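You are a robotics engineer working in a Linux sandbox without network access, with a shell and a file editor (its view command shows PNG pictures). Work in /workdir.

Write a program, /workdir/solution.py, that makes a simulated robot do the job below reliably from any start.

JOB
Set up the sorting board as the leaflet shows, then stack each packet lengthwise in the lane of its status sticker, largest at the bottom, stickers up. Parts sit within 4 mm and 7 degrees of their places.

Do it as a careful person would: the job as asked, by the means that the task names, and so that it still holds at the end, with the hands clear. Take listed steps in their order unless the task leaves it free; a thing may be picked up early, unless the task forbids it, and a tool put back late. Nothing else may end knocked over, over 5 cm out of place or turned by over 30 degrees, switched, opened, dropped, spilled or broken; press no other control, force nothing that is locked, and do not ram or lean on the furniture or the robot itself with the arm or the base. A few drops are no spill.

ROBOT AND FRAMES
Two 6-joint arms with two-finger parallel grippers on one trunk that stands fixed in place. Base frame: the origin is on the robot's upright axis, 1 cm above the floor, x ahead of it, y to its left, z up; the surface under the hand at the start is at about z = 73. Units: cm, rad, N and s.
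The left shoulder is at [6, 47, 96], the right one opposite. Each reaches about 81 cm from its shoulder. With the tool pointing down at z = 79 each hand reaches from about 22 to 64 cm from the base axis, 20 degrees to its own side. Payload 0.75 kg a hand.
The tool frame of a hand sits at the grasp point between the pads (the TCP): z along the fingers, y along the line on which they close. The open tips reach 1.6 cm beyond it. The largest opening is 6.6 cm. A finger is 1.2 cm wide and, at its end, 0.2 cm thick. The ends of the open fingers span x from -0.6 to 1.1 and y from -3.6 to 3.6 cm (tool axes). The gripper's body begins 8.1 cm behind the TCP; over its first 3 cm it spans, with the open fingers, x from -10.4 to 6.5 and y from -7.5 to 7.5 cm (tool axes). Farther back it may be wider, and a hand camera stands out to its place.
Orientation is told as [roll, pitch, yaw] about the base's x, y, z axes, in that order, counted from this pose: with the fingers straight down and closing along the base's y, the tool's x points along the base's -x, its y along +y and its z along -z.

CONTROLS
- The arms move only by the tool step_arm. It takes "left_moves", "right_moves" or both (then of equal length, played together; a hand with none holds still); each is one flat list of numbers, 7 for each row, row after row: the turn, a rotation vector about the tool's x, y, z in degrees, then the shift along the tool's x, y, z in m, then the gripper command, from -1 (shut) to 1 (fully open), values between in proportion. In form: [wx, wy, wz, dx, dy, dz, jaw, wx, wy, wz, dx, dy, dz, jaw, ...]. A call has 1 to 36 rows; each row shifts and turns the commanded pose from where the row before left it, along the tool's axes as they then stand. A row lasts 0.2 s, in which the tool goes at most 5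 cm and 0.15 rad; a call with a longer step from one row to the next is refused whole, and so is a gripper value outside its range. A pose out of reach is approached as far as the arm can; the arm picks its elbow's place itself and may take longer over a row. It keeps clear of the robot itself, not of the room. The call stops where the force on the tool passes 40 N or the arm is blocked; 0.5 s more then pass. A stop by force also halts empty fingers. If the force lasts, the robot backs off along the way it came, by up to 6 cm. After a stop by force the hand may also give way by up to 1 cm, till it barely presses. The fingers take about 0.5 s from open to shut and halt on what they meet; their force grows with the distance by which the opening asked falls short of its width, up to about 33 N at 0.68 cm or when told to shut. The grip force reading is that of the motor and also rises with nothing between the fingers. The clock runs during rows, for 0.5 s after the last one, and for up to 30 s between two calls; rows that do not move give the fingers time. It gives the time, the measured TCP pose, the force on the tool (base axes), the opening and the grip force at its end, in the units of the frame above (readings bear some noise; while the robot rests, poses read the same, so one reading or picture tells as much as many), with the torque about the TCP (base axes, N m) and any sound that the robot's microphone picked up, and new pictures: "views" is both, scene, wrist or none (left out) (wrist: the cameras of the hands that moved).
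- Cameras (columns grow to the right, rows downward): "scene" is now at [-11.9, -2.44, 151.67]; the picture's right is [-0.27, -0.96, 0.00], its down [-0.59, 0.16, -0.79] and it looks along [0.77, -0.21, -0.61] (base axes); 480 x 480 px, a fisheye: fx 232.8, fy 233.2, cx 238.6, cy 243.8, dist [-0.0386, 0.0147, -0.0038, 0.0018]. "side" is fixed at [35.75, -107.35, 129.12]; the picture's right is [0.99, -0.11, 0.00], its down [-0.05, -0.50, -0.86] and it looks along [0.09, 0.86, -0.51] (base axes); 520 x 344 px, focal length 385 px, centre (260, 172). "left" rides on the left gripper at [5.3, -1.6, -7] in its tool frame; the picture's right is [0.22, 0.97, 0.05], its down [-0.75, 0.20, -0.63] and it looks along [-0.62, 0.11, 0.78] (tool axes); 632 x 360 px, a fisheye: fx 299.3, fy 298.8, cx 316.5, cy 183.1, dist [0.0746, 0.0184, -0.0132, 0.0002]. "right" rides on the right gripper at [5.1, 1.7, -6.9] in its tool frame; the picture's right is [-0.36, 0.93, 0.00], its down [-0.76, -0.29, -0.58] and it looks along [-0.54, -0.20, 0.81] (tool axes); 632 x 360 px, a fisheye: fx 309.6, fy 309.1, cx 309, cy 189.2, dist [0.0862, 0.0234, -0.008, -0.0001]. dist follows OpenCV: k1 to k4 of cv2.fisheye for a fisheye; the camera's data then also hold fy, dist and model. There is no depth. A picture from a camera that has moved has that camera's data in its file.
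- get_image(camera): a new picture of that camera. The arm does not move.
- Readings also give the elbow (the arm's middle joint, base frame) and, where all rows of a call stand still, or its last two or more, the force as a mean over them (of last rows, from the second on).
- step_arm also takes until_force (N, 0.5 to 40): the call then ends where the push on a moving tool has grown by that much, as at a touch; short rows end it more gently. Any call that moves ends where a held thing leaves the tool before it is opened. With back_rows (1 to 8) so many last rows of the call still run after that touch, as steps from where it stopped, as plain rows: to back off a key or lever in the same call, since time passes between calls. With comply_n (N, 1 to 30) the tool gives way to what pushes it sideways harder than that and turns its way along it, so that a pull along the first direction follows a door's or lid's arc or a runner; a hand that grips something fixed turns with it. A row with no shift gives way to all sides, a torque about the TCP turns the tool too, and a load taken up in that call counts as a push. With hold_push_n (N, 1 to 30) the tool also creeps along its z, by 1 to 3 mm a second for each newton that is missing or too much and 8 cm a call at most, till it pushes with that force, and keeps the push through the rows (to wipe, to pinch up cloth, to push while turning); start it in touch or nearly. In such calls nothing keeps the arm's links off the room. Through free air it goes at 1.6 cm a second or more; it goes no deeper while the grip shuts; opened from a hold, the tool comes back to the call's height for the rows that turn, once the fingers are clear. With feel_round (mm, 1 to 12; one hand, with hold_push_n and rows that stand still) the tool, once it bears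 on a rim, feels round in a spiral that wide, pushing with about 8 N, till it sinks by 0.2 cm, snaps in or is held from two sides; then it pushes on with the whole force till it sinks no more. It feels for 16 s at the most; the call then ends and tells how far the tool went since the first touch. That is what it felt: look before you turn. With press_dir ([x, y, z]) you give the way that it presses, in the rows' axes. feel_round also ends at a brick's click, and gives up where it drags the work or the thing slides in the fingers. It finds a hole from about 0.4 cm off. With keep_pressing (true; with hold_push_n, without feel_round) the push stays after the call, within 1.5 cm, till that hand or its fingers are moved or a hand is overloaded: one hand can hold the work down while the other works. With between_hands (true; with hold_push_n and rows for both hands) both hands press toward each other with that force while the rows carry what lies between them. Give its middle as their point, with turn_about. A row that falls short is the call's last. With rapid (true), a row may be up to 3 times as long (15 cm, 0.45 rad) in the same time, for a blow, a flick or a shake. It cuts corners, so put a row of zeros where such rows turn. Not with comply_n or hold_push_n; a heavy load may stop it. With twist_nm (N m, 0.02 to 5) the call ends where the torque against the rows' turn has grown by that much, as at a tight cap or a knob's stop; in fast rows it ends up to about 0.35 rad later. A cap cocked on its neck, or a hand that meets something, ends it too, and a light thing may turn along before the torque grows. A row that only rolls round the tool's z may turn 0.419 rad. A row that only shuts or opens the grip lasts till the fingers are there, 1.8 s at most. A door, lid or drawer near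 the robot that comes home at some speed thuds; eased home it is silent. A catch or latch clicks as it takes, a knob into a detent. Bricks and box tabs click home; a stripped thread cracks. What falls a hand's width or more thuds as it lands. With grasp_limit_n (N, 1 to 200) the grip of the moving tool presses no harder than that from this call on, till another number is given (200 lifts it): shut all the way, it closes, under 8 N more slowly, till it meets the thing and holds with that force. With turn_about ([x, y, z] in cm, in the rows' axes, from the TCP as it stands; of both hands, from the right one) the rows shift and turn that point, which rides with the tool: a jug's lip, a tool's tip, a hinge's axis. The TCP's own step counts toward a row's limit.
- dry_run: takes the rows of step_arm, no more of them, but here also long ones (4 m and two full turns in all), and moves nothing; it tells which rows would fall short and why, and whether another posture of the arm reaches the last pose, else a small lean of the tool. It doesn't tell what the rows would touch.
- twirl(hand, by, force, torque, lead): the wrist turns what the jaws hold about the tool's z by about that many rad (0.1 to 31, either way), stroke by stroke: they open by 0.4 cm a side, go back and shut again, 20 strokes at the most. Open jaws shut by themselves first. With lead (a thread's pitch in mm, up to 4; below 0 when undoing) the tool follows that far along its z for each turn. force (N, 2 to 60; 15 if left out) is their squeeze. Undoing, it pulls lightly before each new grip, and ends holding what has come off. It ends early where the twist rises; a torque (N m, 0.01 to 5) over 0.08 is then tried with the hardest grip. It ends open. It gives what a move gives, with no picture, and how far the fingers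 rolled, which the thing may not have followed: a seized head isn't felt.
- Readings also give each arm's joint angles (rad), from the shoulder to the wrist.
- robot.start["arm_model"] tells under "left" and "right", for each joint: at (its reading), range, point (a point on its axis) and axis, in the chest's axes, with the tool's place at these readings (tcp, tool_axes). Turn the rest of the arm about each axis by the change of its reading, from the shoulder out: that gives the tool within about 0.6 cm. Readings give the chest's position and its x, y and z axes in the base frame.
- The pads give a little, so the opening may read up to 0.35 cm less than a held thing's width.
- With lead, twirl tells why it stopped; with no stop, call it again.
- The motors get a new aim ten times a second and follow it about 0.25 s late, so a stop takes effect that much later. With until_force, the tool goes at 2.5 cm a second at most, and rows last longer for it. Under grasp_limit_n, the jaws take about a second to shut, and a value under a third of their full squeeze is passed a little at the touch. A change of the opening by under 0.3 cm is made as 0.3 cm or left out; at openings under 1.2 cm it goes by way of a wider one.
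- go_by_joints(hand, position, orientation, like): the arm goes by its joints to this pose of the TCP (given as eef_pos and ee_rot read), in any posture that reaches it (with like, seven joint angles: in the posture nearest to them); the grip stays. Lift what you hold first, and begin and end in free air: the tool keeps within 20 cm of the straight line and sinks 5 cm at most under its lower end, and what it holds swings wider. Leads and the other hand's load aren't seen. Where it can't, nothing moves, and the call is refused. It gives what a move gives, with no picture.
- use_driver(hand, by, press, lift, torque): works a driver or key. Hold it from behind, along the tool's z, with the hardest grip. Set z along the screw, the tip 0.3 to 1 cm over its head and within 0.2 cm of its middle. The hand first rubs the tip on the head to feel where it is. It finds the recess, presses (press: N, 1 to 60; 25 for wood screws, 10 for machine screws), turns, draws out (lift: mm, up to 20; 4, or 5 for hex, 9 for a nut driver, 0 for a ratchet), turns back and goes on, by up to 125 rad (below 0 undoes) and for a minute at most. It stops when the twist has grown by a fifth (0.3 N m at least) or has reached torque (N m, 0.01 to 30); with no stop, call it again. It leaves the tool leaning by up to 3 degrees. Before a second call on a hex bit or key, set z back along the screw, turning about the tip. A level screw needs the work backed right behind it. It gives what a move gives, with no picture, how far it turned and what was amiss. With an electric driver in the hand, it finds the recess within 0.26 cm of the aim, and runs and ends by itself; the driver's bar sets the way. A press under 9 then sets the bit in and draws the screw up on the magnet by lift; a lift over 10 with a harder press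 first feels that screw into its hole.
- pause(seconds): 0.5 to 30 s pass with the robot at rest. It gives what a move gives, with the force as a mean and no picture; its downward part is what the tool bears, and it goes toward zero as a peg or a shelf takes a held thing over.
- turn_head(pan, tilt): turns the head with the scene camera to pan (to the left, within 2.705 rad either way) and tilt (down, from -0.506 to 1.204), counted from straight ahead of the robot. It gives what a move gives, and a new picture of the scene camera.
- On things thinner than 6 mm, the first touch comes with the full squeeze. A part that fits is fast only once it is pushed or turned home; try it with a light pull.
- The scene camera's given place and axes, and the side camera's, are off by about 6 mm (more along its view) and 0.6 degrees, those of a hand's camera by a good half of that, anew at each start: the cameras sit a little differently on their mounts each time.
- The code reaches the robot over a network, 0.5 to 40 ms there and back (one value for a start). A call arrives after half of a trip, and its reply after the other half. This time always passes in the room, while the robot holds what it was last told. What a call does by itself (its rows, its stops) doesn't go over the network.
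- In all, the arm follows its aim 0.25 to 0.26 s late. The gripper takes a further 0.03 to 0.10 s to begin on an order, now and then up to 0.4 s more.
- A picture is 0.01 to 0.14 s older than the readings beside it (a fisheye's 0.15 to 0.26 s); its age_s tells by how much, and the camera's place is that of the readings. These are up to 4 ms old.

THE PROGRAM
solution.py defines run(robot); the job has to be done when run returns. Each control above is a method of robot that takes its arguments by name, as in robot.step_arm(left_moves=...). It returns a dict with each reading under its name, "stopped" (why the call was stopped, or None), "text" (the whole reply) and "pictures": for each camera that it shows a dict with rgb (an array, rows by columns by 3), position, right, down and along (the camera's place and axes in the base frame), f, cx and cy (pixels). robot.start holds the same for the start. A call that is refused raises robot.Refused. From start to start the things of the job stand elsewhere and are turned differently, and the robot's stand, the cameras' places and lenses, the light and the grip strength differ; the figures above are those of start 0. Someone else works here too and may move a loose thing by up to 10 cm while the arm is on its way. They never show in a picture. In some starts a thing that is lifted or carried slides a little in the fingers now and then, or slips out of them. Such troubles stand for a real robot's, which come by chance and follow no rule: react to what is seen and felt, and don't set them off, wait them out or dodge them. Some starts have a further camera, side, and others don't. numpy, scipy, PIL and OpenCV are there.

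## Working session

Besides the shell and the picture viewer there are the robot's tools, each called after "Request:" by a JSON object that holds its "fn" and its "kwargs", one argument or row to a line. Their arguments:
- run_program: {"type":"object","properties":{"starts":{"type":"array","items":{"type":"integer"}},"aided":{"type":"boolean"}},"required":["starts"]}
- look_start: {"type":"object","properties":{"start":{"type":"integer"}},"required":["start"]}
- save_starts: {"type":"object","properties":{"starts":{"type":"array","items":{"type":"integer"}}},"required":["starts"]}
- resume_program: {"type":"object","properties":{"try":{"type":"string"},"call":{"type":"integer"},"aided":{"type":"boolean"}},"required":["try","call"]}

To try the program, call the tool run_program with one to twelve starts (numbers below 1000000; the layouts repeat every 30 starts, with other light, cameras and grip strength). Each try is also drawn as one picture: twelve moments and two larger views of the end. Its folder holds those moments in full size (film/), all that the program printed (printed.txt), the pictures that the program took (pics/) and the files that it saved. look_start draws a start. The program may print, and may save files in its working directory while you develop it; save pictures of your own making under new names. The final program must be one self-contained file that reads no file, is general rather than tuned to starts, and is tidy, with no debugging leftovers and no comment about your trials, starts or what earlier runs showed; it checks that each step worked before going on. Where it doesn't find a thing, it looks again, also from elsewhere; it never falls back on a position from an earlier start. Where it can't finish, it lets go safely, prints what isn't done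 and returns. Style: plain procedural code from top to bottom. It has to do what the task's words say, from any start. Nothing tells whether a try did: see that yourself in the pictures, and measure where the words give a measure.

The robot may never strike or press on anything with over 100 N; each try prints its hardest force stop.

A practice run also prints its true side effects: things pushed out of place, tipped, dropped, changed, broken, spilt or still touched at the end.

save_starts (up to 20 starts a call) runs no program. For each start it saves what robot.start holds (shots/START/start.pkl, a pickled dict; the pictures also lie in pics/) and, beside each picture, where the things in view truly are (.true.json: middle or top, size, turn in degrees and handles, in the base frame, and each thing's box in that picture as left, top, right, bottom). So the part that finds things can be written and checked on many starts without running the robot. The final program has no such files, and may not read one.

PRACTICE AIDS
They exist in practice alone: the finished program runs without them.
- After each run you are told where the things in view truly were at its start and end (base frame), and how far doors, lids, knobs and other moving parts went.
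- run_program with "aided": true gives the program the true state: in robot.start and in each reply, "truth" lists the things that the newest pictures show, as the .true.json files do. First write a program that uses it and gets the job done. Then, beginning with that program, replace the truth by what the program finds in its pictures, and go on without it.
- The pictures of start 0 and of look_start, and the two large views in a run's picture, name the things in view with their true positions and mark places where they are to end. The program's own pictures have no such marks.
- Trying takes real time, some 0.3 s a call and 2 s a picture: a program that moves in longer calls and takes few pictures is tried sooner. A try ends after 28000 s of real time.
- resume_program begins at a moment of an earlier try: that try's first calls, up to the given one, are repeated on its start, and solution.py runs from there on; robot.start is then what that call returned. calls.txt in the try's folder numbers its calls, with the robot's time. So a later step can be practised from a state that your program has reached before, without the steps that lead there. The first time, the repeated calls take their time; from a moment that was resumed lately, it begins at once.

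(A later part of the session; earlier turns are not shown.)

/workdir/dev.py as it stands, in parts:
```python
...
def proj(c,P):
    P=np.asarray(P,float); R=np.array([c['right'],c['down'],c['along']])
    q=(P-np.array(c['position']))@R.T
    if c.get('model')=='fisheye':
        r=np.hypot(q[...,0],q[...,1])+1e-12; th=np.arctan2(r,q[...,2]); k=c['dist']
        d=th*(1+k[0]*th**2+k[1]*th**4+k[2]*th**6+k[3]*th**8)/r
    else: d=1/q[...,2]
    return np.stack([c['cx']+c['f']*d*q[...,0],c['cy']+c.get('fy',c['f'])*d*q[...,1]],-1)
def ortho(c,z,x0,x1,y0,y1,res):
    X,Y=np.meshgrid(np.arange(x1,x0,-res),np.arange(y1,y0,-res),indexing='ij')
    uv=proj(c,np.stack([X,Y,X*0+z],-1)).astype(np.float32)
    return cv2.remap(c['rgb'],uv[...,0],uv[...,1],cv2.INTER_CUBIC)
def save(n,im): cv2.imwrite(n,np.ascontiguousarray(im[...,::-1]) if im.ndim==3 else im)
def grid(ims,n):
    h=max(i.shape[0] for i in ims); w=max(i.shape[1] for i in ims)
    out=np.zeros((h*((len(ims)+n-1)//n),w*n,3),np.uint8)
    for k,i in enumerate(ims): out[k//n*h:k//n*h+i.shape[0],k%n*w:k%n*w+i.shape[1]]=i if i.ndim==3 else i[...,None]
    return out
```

```bash
cd /workdir; mkdir -p src; cat > src/kin0.py <<'E'
import numpy as np, pickle, time, cv2
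from scipy.spatial.transform import Rotation as Rot
R0=np.diag([-1.,1,-1])
SH={'left':np.array([6.,47,96]),'right':np.array([6.,-47,96])}
SG={'left':np.array([-1,1,1,-1,1,-1.]),'right':np.ones(6)}
LINKS=np.array([[0,0,0],[5.955,0,30],[0,0,20],[0,0,10],[0,0,10.48],[0,0,9.5]])
AX=np.array([[0,0,1],[0,1,0],[0,1,0],[0,0,1],[0,1,0],[0,0,1.]])
def rv(w): return cv2.Rodrigues(np.asarray(w,float))[0]
def pose(r,h):
    return np.array(r[h+'_eef_pos']), Rot.from_euler('xyz',r[h+'_ee_rot']).as_matrix()@R0
def ori(roll,pitch,yaw): return Rot.from_euler('xyz',[roll,pitch,yaw],degrees=True).as_matrix()@R0
def joints(r,h): return np.delete(r[h+'_joint angles'],2)*SG[h]
def fk(h,q,full=False):
    p=SH[h].copy();R=np.eye(3);P=[];A=[]
    for i in range(6):
        P.append(p);A.append(R@AX[i])
        R=R@rv(AX[i]*q[i]); p=p+R@LINKS[i]
    return (p,R,np.array(P),np.array(A)) if full else (p,R)
def ik(h,p,R):
    w=p-19.98*R[:,2]-SH[h]; q1=np.arctan2(w[1],w[0]); r=np.hypot(w[0],w[1]); d=np.hypot(r,w[2])
    a=np.hypot(5.955,30); o=np.arctan2(5.955,30)
    if d>a+30-0.3: return None
    b=np.arccos((d*d-a*a-900)/(60*a))
    q2=np.arctan2(r,w[2])-np.arctan2(30*np.sin(b),a+30*np.cos(b))-o; q3=b+o
    M=(rv([0,0,q1])@rv([0,q2+q3,0])).T@R
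    return np.array([q1,q2,q3,np.arctan2(M[1,2],M[0,2]),np.arccos(M[2,2]),np.arctan2(M[2,1],-M[2,0])])
def rows(p,R,p1,R1,jaw,v=3):
    w=Rot.from_matrix(R.T@R1).as_rotvec()
    n=int(max(1,np.ceil(np.linalg.norm(p1-p)/v),np.ceil(np.linalg.norm(w)/0.12)))
    out=[]
    for i in range(n):
        Ri=R@Rot.from_rotvec(w*i/n).as_matrix()
        out+=list(np.degrees(w/n))+list(Ri.T@(p1-p)/n/100)+[jaw]
    return [float(x) for x in out]
E
cp src/kin0.py solution.py; cat >> solution.py <<'E'
def run(robot):
    log=[robot.start]
    r=robot.start
    T=r['truth']; z=min(t['foot_top_z'][0] for t in T)
    sg=np.array(sorted([t['centre'] for t in T if 'sign' in t['name']],key=lambda c:c[1]))
    d=sg[2:].mean(0)-sg[:2].mean(0); yaw=np.arctan2(-d[0],d[1]); B=rv([0,0,yaw])
    c=sg.mean(0)+B@[-10,-1,0]; c[2]=z
    cmd={h:pose(r,h) for h in SH}
    def go(h,p,R,jaw=1,views='wrist',v=3,still=2,tag=''):
        nonlocal r
        p=np.array(p,float)
        if ik(h,p,R) is None: print('unreach',p); return
        r=robot.step_arm(**{h+'_moves':rows(*cmd[h],p,R,jaw,v)+[0,0,0,0,0,0,jaw]*still},views=views)
        cmd[h]=(p,R); r['cmd']=(h,p,R); r['tag']=tag; r.pop('truth',0)
        p1,Rb=pose(r,h)
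        print(len(log),h,p.round(1),'err',np.round(p1-p,2),np.round(joints(r,h)-ik(h,p,R),3),r['stopped'],file=open('o.txt','a'))
        log.append(r)
    rng=np.random.default_rng(int(z*100))
    go('left',[25,60,105],ori(0,0,0),views='none');go('right',[25,-70,105],ori(0,0,0),views='none')
    for pan,tilt in ((0,0.9),(0.5,0.9),(-0.5,0.9)):
        r=robot.turn_head(pan=pan,tilt=tilt); log.append(r); log.append(robot.get_image(camera='scene'))
    for h in ('right','left'):
        sgn=1 if h=='left' else -1
        go(h,c+[-15,sgn*10,22],ori(0,0,0),tag='board')
        n=0
        for k in range(3000):
            p=c+B@[rng.uniform(-14,0),rng.uniform(-20,20),rng.uniform(9,18)]
            R=rv(np.radians([rng.uniform(-35,35),rng.uniform(-35,5),0]))@ori(0,0,rng.choice([0,0,0,80,-80])+rng.uniform(-15,15))
            q=ik(h,p,R)
            if q is None or abs(q[5])>2.9 or q[4]<0.4: continue
            v=R@[-.57,0,.82]; hit=B.T@(p+v*(z-p[2])/v[2]-c)
            if abs(hit[0])>12 or abs(hit[1])>18: continue
            go(h,p,R,tag='board'); n+=1
            if n>=16: break
        R=ori(-sgn*25,-15,0); p=c+B@[-5,sgn*12,9]
        for jaw in (1,0.5,0,-0.5,-0.8,-1,1): go(h,p,R,jaw=jaw,still=4,tag='jaw')
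        go(h,c+[-15,sgn*10,20],ori(0,0,0),views='none')
        s=sg[2:].mean(0) if h=='left' else sg[:2].mean(0)
        go(h,s+[-12,0,12],ori(0,0,0),tag='rack')
        go(h,s+[-7,0,5],ori(0,-8,0),tag='rack')
        go(h,s+[-4,0,8],ori(0,-5,0),tag='rack')
        go(h,s+[-3,sgn*7,8],rv([0,-.15,0])@ori(0,0,-sgn*90),tag='rack')
        go(h,[38,sgn*45,z+18],ori(0,0,0),views='none')
        p=np.array([48,sgn*20,z+16]);R=ori(0,-20,0)
        go(h,p,R,views='none')
        for k in range(25):
            a=rng.choice([0.15,0.4,1.5])
            go(h,p+rng.normal(size=3)*a,rv(rng.normal(size=3)*a*0.03)@R,views='none',tag='fr',v=1)
            if k%5==0: go(h,*cmd[h],views='none',tag='wait',still=8)
        go(h,[25,sgn*65,105],ori(0,0,0),views='none')
    pickle.dump(log,open('log.pkl','wb'))
E
```

```text
(no output)
```

Request:
{"fn": "run_program", "kwargs": {
  "starts": [1,5,14],
  "aided": true
}}

```text
start 1: the program ran to its end; ended at 286 s after 132 calls; force stops 0; side effects: none; picture: runs/005_start1/film.png
truly, at the start (base frame, cm): short lane divider middle [43.3, 7.0, 76.3], turned 3.0 degrees; short lane divider middle [40.1, -14.5, 76.3], turned 151.0 degrees; short lane divider middle [38.2, 9.2, 76.3], turned -7.0 degrees; short lane divider middle [30.6, -5.0, 76.3], turned 172.0 degrees; yellow lane sign middle [66.6, 38.8, 77.2], turned 90.0 degrees; blue lane sign middle [61.3, -43.3, 77.2], turned -94.0 degrees; green lane sign middle [66.2, 30.1, 77.2], turned 84.0 degrees; red lane sign middle [61.6, -34.1, 77.2], turned -89.0 degrees; large done packet middle [37.6, -36.0, 76.0], turned -92.0 degrees; large problem packet middle [38.5, 44.9, 76.2], turned 82.0 degrees; large in process packet middle [43.1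, -26.0, 76.1], turned -84.0 degrees; large pending packet middle [41.5, -48.9, 75.9], turned -82.0 degrees; medium pending packet middle [43.3, 35.6, 75.6], turned 96.0 degrees; medium problem packet middle [58.3, 32.5, 75.8], turned -89.0 degrees; medium done packet middle [40.5, 26.1, 75.7], turned -80.0 degrees; small in process packet middle [52.9, 23.5, 75.4], turned 88.0 degrees
truly, at the end (base frame, cm): short lane divider middle [43.3, 7.0, 76.3], turned 3.0 degrees; short lane divider middle [40.1, -14.5, 76.3], turned 151.0 degrees; short lane divider middle [38.2, 9.2, 76.3], turned -7.0 degrees; short lane divider middle [30.6, -5.0, 76.3], turned 172.0 degrees; yellow lane sign middle [66.6, 38.8, 77.2], turned 90.0 degrees; blue lane sign middle [61.3, -43.3, 77.2], turned -94.0 degrees; green lane sign middle [66.2, 30.1, 77.2], turned 84.0 degrees; red lane sign middle [61.6, -34.1, 77.2], turned -89.0 degrees; large done packet middle [37.6, -36.0, 76.0], turned -92.0 degrees; large problem packet middle [38.5, 44.9, 76.2], turned 82.0 degrees; large in process packet middle [43.1, -26.0, 76.1], turned -84.0 degrees; large pending packet middle [41.5, -48.9, 75.9], turned -82.0 degrees; medium pending packet middle [43.3, 35.6, 75.6], turned 96.0 degrees; medium problem packet middle [58.3, 32.5, 75.8], turned -89.0 degrees; medium done packet middle [40.5, 26.1, 75.7], turned -80.0 degrees; small in process packet middle [52.9, 23.5, 75.4], turned 88.0 degrees

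start 5: the program ran to its end; ended at 280 s after 132 calls; force stops 0; side effects: none; picture: runs/005_start5/film.png
truly, at the start (base frame, cm): short lane divider middle [30.8, 14.8, 77.3], turned -3.0 degrees; short lane divider middle [31.0, -6.5, 77.3], turned 1.0 degrees; short lane divider middle [37.7, 15.5, 77.3], turned -2.0 degrees; short lane divider middle [37.8, -4.7, 77.3], turned -1.0 degrees; yellow lane sign middle [60.7, -35.6, 78.2], turned -89.0 degrees; blue lane sign middle [60.9, 44.0, 78.2], turned -92.0 degrees; green lane sign middle [61.7, -24.6, 78.2], turned -90.0 degrees; red lane sign middle [58.6, 34.3, 78.2], turned -89.0 degrees; large done packet middle [33.4, -19.9, 76.9], turned -75.0 degrees; large problem packet middle [35.2, 31.3, 77.1], turned -75.0 degrees; large in process packet middle [33.6, 51.0, 77.0], turned -96.0 degrees; large pending packet middle [44.8, -40.6, 76.8], turned -99.0 degrees; medium pending packet middle [47.9, 47.6, 76.4], turned 97.0 degrees; medium problem packet middle [52.3, -34.0, 76.7], turned 82.0 degrees; medium done packet middle [49.4, 30.5, 76.5], turned 94.0 degrees; small in process packet middle [34.0, 39.6, 76.2], turned 68.0 degrees
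truly, at the end (base frame, cm): short lane divider middle [30.8, 14.8, 77.3], turned -3.0 degrees; short lane divider middle [31.0, -6.5, 77.3], turned 1.0 degrees; short lane divider middle [37.7, 15.5, 77.3], turned -2.0 degrees; short lane divider middle [37.8, -4.7, 77.3], turned -1.0 degrees; yellow lane sign middle [60.7, -35.6, 78.2], turned -89.0 degrees; blue lane sign middle [60.9, 44.0, 78.2], turned -92.0 degrees; green lane sign middle [61.7, -24.6, 78.2], turned -90.0 degrees; red lane sign middle [58.6, 34.3, 78.2], turned -89.0 degrees; large done packet middle [33.4, -19.9, 76.9], turned -75.0 degrees; large problem packet middle [35.2, 31.3, 77.1], turned -75.0 degrees; large in process packet middle [33.6, 51.0, 77.0], turned -96.0 degrees; large pending packet middle [44.8, -40.6, 76.8], turned -99.0 degrees; medium pending packet middle [47.9, 47.6, 76.4], turned 97.0 degrees; medium problem packet middle [52.3, -34.0, 76.7], turned 82.0 degrees; medium done packet middle [49.4, 30.5, 76.5], turned 94.0 degrees; small in process packet middle [34.0, 39.6, 76.2], turned 68.0 degrees

start 14: the program ran to its end; ended at 269 s after 132 calls; force stops 0; side effects: none; picture: runs/005_start14/film.png
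truly, at the start (base frame, cm): short lane divider middle [33.9, 5.7, 75.8], turned -4.0 degrees; short lane divider middle [34.5, -15.2, 75.8], turned 14.0 degrees; short lane divider middle [41.9, 2.0, 75.8], turned -167.0 degrees; short lane divider middle [42.2, -15.1, 75.8], turned 14.0 degrees; yellow lane sign middle [63.6, 29.7, 76.6], turned -88.0 degrees; blue lane sign middle [67.0, -41.4, 76.6], turned -88.0 degrees; green lane sign middle [64.2, 39.3, 76.6], turned -88.0 degrees; red lane sign middle [65.6, -30.9, 76.6], turned -85.0 degrees; large done packet middle [39.3, 44.1, 75.5], turned -101.0 degrees; large problem packet middle [42.4, -38.0, 75.7], turned -97.0 degrees; large in process packet middle [39.8, -29.0, 75.6], turned 86.0 degrees; large pending packet middle [37.6, 22.3, 75.4], turned 86.0 degrees; medium pending packet middle [36.2, 32.6, 75.0], turned 93.0 degrees; medium problem packet middle [40.4, -48.6, 75.3], turned 89.0 degrees; medium done packet middle [49.6, 34.6, 75.1], turned -85.0 degrees; small in process packet middle [55.9, 25.0, 74.8], turned 41.0 degrees
truly, at the end (base frame, cm): short lane divider middle [33.9, 5.7, 75.8], turned -4.0 degrees; short lane divider middle [34.5, -15.2, 75.8], turned 14.0 degrees; short lane divider middle [41.9, 2.0, 75.8], turned -167.0 degrees; short lane divider middle [42.2, -15.1, 75.8], turned 14.0 degrees; yellow lane sign middle [63.6, 29.7, 76.6], turned -88.0 degrees; blue lane sign middle [67.0, -41.4, 76.6], turned -88.0 degrees; green lane sign middle [64.2, 39.3, 76.6], turned -88.0 degrees; red lane sign middle [65.6, -30.9, 76.6], turned -85.0 degrees; large done packet middle [39.3, 44.1, 75.5], turned -101.0 degrees; large problem packet middle [42.4, -38.0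, 75.7], turned -97.0 degrees; large in process packet middle [39.8, -29.0, 75.6], turned 86.0 degrees; large pending packet middle [37.6, 22.3, 75.4], turned 86.0 degrees; medium pending packet middle [36.2, 32.6, 75.0], turned 93.0 degrees; medium problem packet middle [40.4, -48.6, 75.3], turned 89.0 degrees; medium done packet middle [49.6, 34.6, 75.1], turned -85.0 degrees; small in process packet middle [55.9, 25.0, 74.8], turned 41.0 degrees
```

```bash
cd /workdir; python3 - <<'E'
from dev import *
ims=[]
for s in (1,5):
    L=pickle.load(open(f'runs/005_start{s}/log.pkl','rb'))
    ims+=[list(r['pictures'].values())[0]['rgb'][::-1,::-1] for r in L if r.get('tag')=='rack']
ims=[ims[i] for i in (1,2,3,5,6,7,9,10,11)]
save('v/a.png',grid(ims,3))
E
sed -n 34,62p runs/005_start1/o.txt
```

```text
40 right [ 48.5 -19.9  90.5] err [-0.41 -0.02  0.49] [ 0.004 -0.021  0.016  0.003 -0.003  0.002] None
41 right [ 48.5 -19.9  90.5] err [-0.41 -0.02  0.49] [ 0.004 -0.021  0.016  0.003 -0.003  0.002] None
42 right [ 48.  -19.8  90. ] err [-0.04  0.04  0.84] [-0.003 -0.017 -0.005  0.017  0.01  -0.009] None
43 right [ 48.4 -19.6  88.6] err [-0.2  -0.08  0.55] [-0.003 -0.018  0.009  0.015 -0.001 -0.013] None
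44 right [ 47.2 -18.3  90.6] err [-0.3  -0.14 -0.33] [-0.002 -0.002  0.014  0.01  -0.005 -0.004] None
45 right [ 48.3 -20.3  88.8] err [-0.37  0.09 -1.11] [ 0.003  0.021 -0.001  0.011  0.004 -0.001] None
46 right [ 49.  -23.   88.1] err [-0.38  0.03 -1.13] [ 0.001  0.018  0.006  0.01  -0.004 -0.003] None
47 right [ 49.  -23.   88.1] err [-0.38  0.03 -1.13] [ 0.003  0.018  0.006  0.01  -0.004 -0.003] None
48 right [ 48.2 -20.1  89.8] err [-0.48 -0.25 -1.44] [0.001 0.022 0.012 0.005 0.001 0.001] None
49 right [ 45.6 -18.2  89.3] err [-0.2   0.08 -0.67] [ 0.001  0.013  0.     0.009  0.    -0.001] None
50 right [ 45.6 -18.4  89.1] err [-0.34  0.07 -1.04] [ 0.005  0.022 -0.001  0.001  0.006  0.002] None
51 right [ 48.  -20.1  89.3] err [-0.48 -0.03 -0.33] [ 0.002 -0.004  0.018  0.01  -0.007 -0.001] None
52 right [ 47.5 -20.3  90.2] err [-0.42 -0.17 -1.36] [-0.     0.019  0.015  0.007 -0.006 -0.001] None
53 right [ 47.5 -20.3  90.2] err [-0.42 -0.17 -1.36] [-0.     0.019  0.015  0.007 -0.006 -0.001] None
54 right [ 47.6 -20.   90. ] err [-0.42 -0.21 -1.05] [-0.002  0.016  0.007  0.015  0.005 -0.012] None
55 right [ 47.7 -21.4  87.9] err [-0.35  0.1  -1.02] [ 0.005  0.019  0.004  0.008 -0.001 -0.006] None
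56 right [ 48.2 -19.8  90.4] err [-0.58 -0.11 -1.36] [ 0.002  0.016  0.019  0.008 -0.007 -0.002] None
57 right [ 48.3 -20.1  90.1] err [-0.38 -0.19  0.01] [-0.003 -0.012  0.018  0.014 -0.006 -0.005] None
58 right [ 48.1 -20.2  89.8] err [-0.15 -0.02  0.33] [-0.002 -0.012  0.008  0.01  -0.003 -0.002] None
59 right [ 48.1 -20.2  89.8] err [-0.15 -0.02  0.33] [-0.002 -0.012  0.008  0.01  -0.003 -0.002] None
60 right [ 48.1 -20.2  89.9] err [-0.38 -0.12  0.1 ] [-0.001 -0.015  0.022  0.01  -0.012 -0.006] None
61 right [ 48.7 -20.3  89. ] err [-0.52 -0.08  0.49] [ 0.002 -0.024  0.019  0.015 -0.003 -0.003] None
62 right [ 50.1 -20.5  88.4] err [-0.4  -0.05  0.57] [ 0.002 -0.02   0.011  0.008  0.006  0.002] None
63 right [ 48.  -19.8  89.8] err [-0.23 -0.   -1.14] [-0.001  0.021  0.004  0.011 -0.005 -0.008] None
64 right [ 47.6 -20.2  90.2] err [-0.17  0.14 -1.05] [ 0.002  0.023 -0.004  0.011 -0.    -0.002] None
65 right [ 47.6 -20.2  90.2] err [-0.17  0.14 -1.05] [ 0.002  0.023 -0.004  0.011 -0.    -0.002] None
66 right [ 47.9 -20.4  90.4] err [-0.48 -0.04 -1.32] [-0.     0.017  0.015  0.014 -0.011 -0.008] None
67 right [ 48.2 -18.7  88.1] err [-0.06  0.13  0.96] [-0.001 -0.022  0.004  0.016 -0.003 -0.007] None
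68 right [ 47.9 -19.7  89.7] err [-0.59  0.03 -1.05] [ 0.005  0.008  0.021  0.01  -0.013  0.   ] None
```

View /workdir/v/a.png

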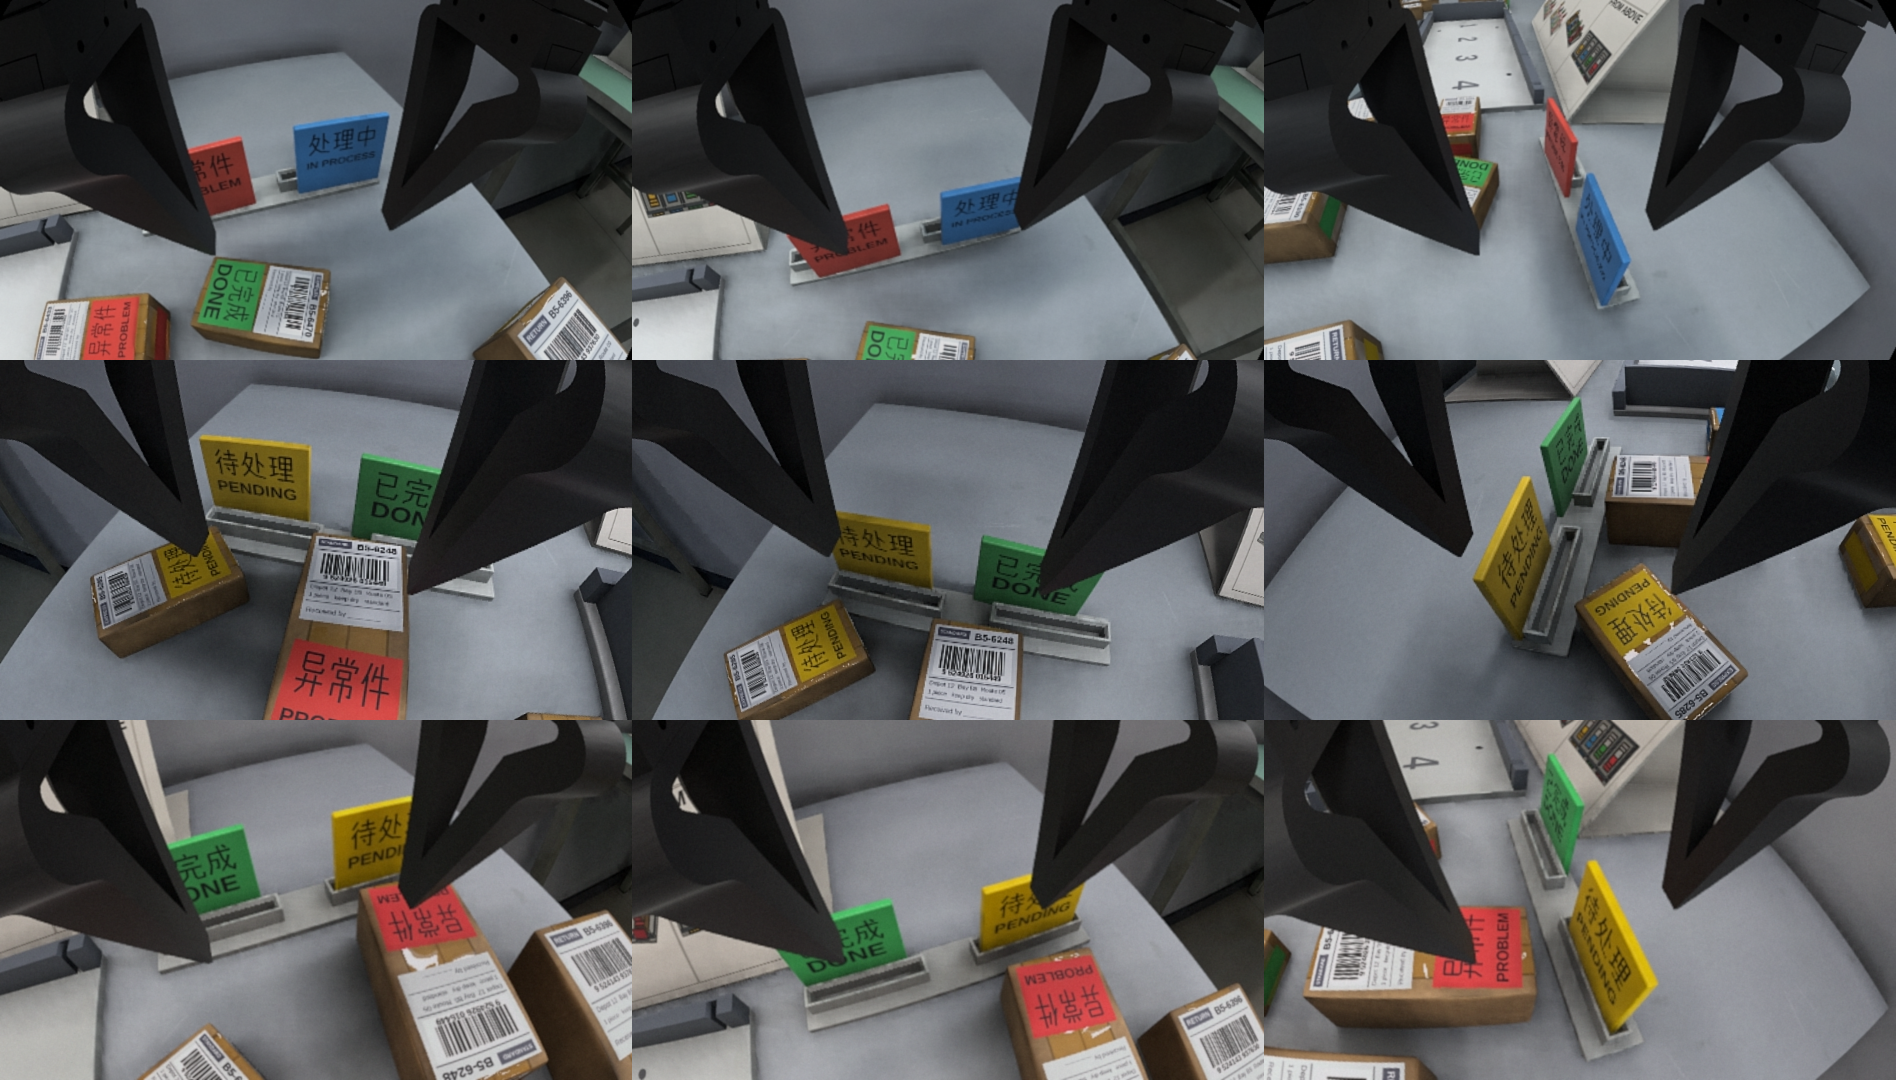

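```bash
cd /workdir
python3 - <<'E'
from dev import *
L=pickle.load(open(f'runs/005_start5/log.pkl','rb'))
ims=[]
for i,r in enumerate(L):
    if r.get('tag')=='board':
        im=list(r['pictures'].values())[0]['rgb'][::-1,::-1].copy(); cv2.putText(im,str(i),(5,40),0,1.4,(255,255,0),3); ims.append(cv2.resize(im,None,fx=.42,fy=.42,interpolation=cv2.INTER_AREA))
save('v/a.png',grid(ims,6))
E
```

```text
(no output)
```

View /workdir/v/a.png

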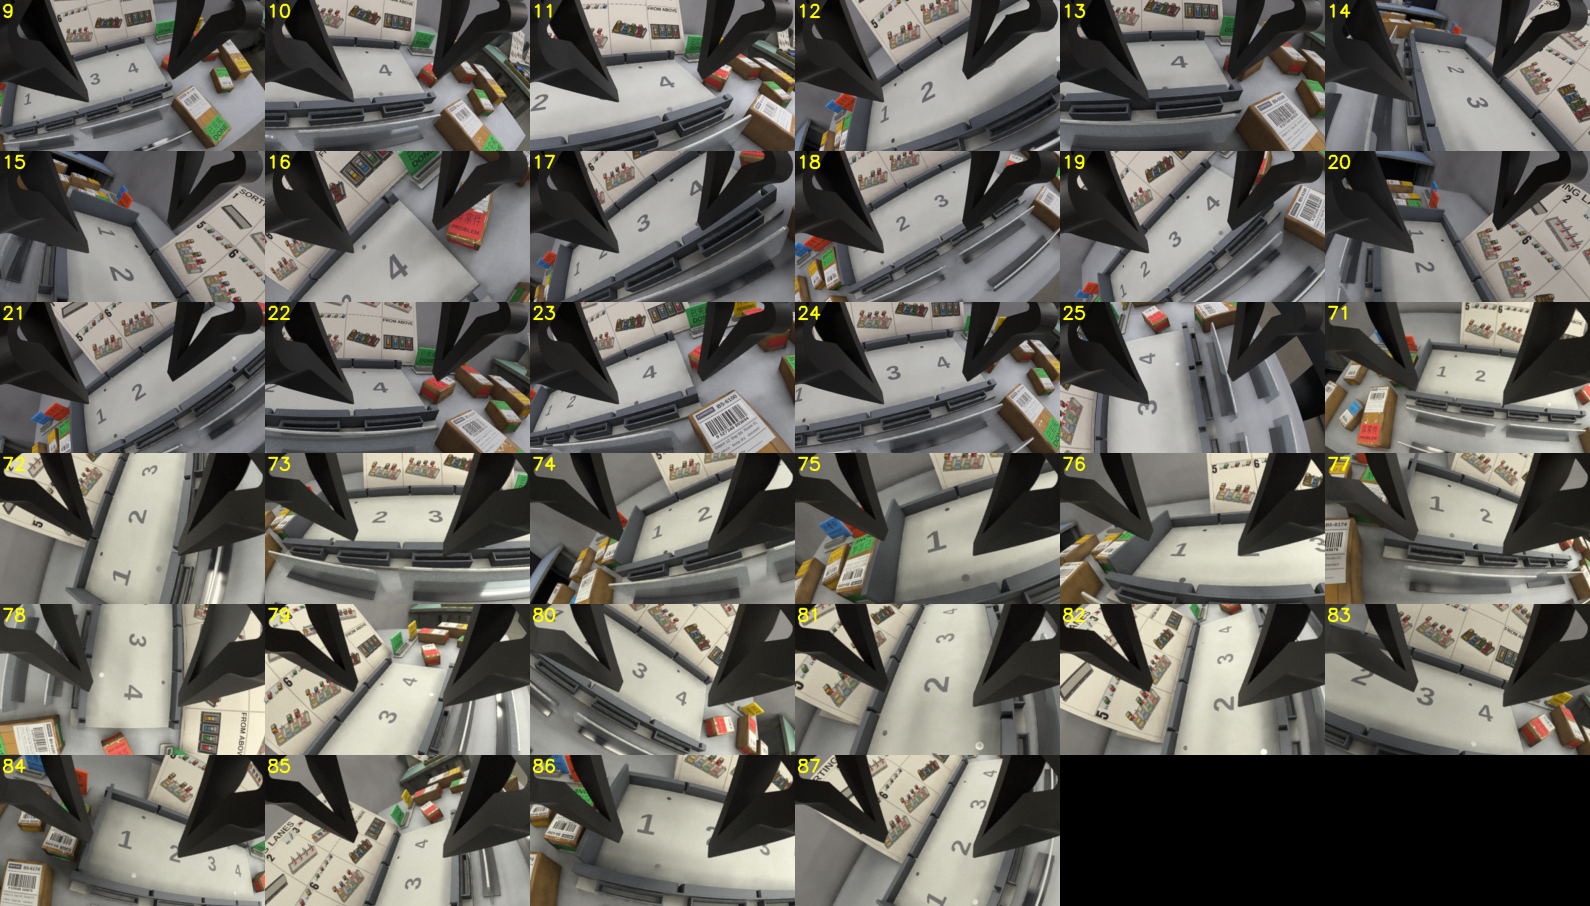

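```bash
cd /workdir; python3 - <<'E'
from dev import *
L=pickle.load(open(f'runs/005_start5/log.pkl','rb'))
ims=[]
for i in (25,78,77,24):
    c=list(L[i]['pictures'].values())[0]
    y0=-20 if i!=77 else 0
    im=ortho(c,75.2,38,66,y0,y0+30,0.04)
    im=(255*(im/255.)**0.6).astype(np.uint8)
    for x in range(38,66,2): cv2.putText(im,'-%d'%x,(0,int((66-x)/.04)+4),0,0.4,(255,255,0),1)
    for y in range(y0,y0+30,2): cv2.putText(im,'|%d'%y,(int((y0+30-y)/.04)-1,10),0,0.4,(255,255,0),1)
    ims.append(im); print(c['position'])
save('v/a.png',grid(ims,2))
E
```

```text
[43.13  6.27 97.29]
[ 45.04 -10.94  98.71]
[34.32 24.59 92.04]
[33.99 -0.27 95.42]
```

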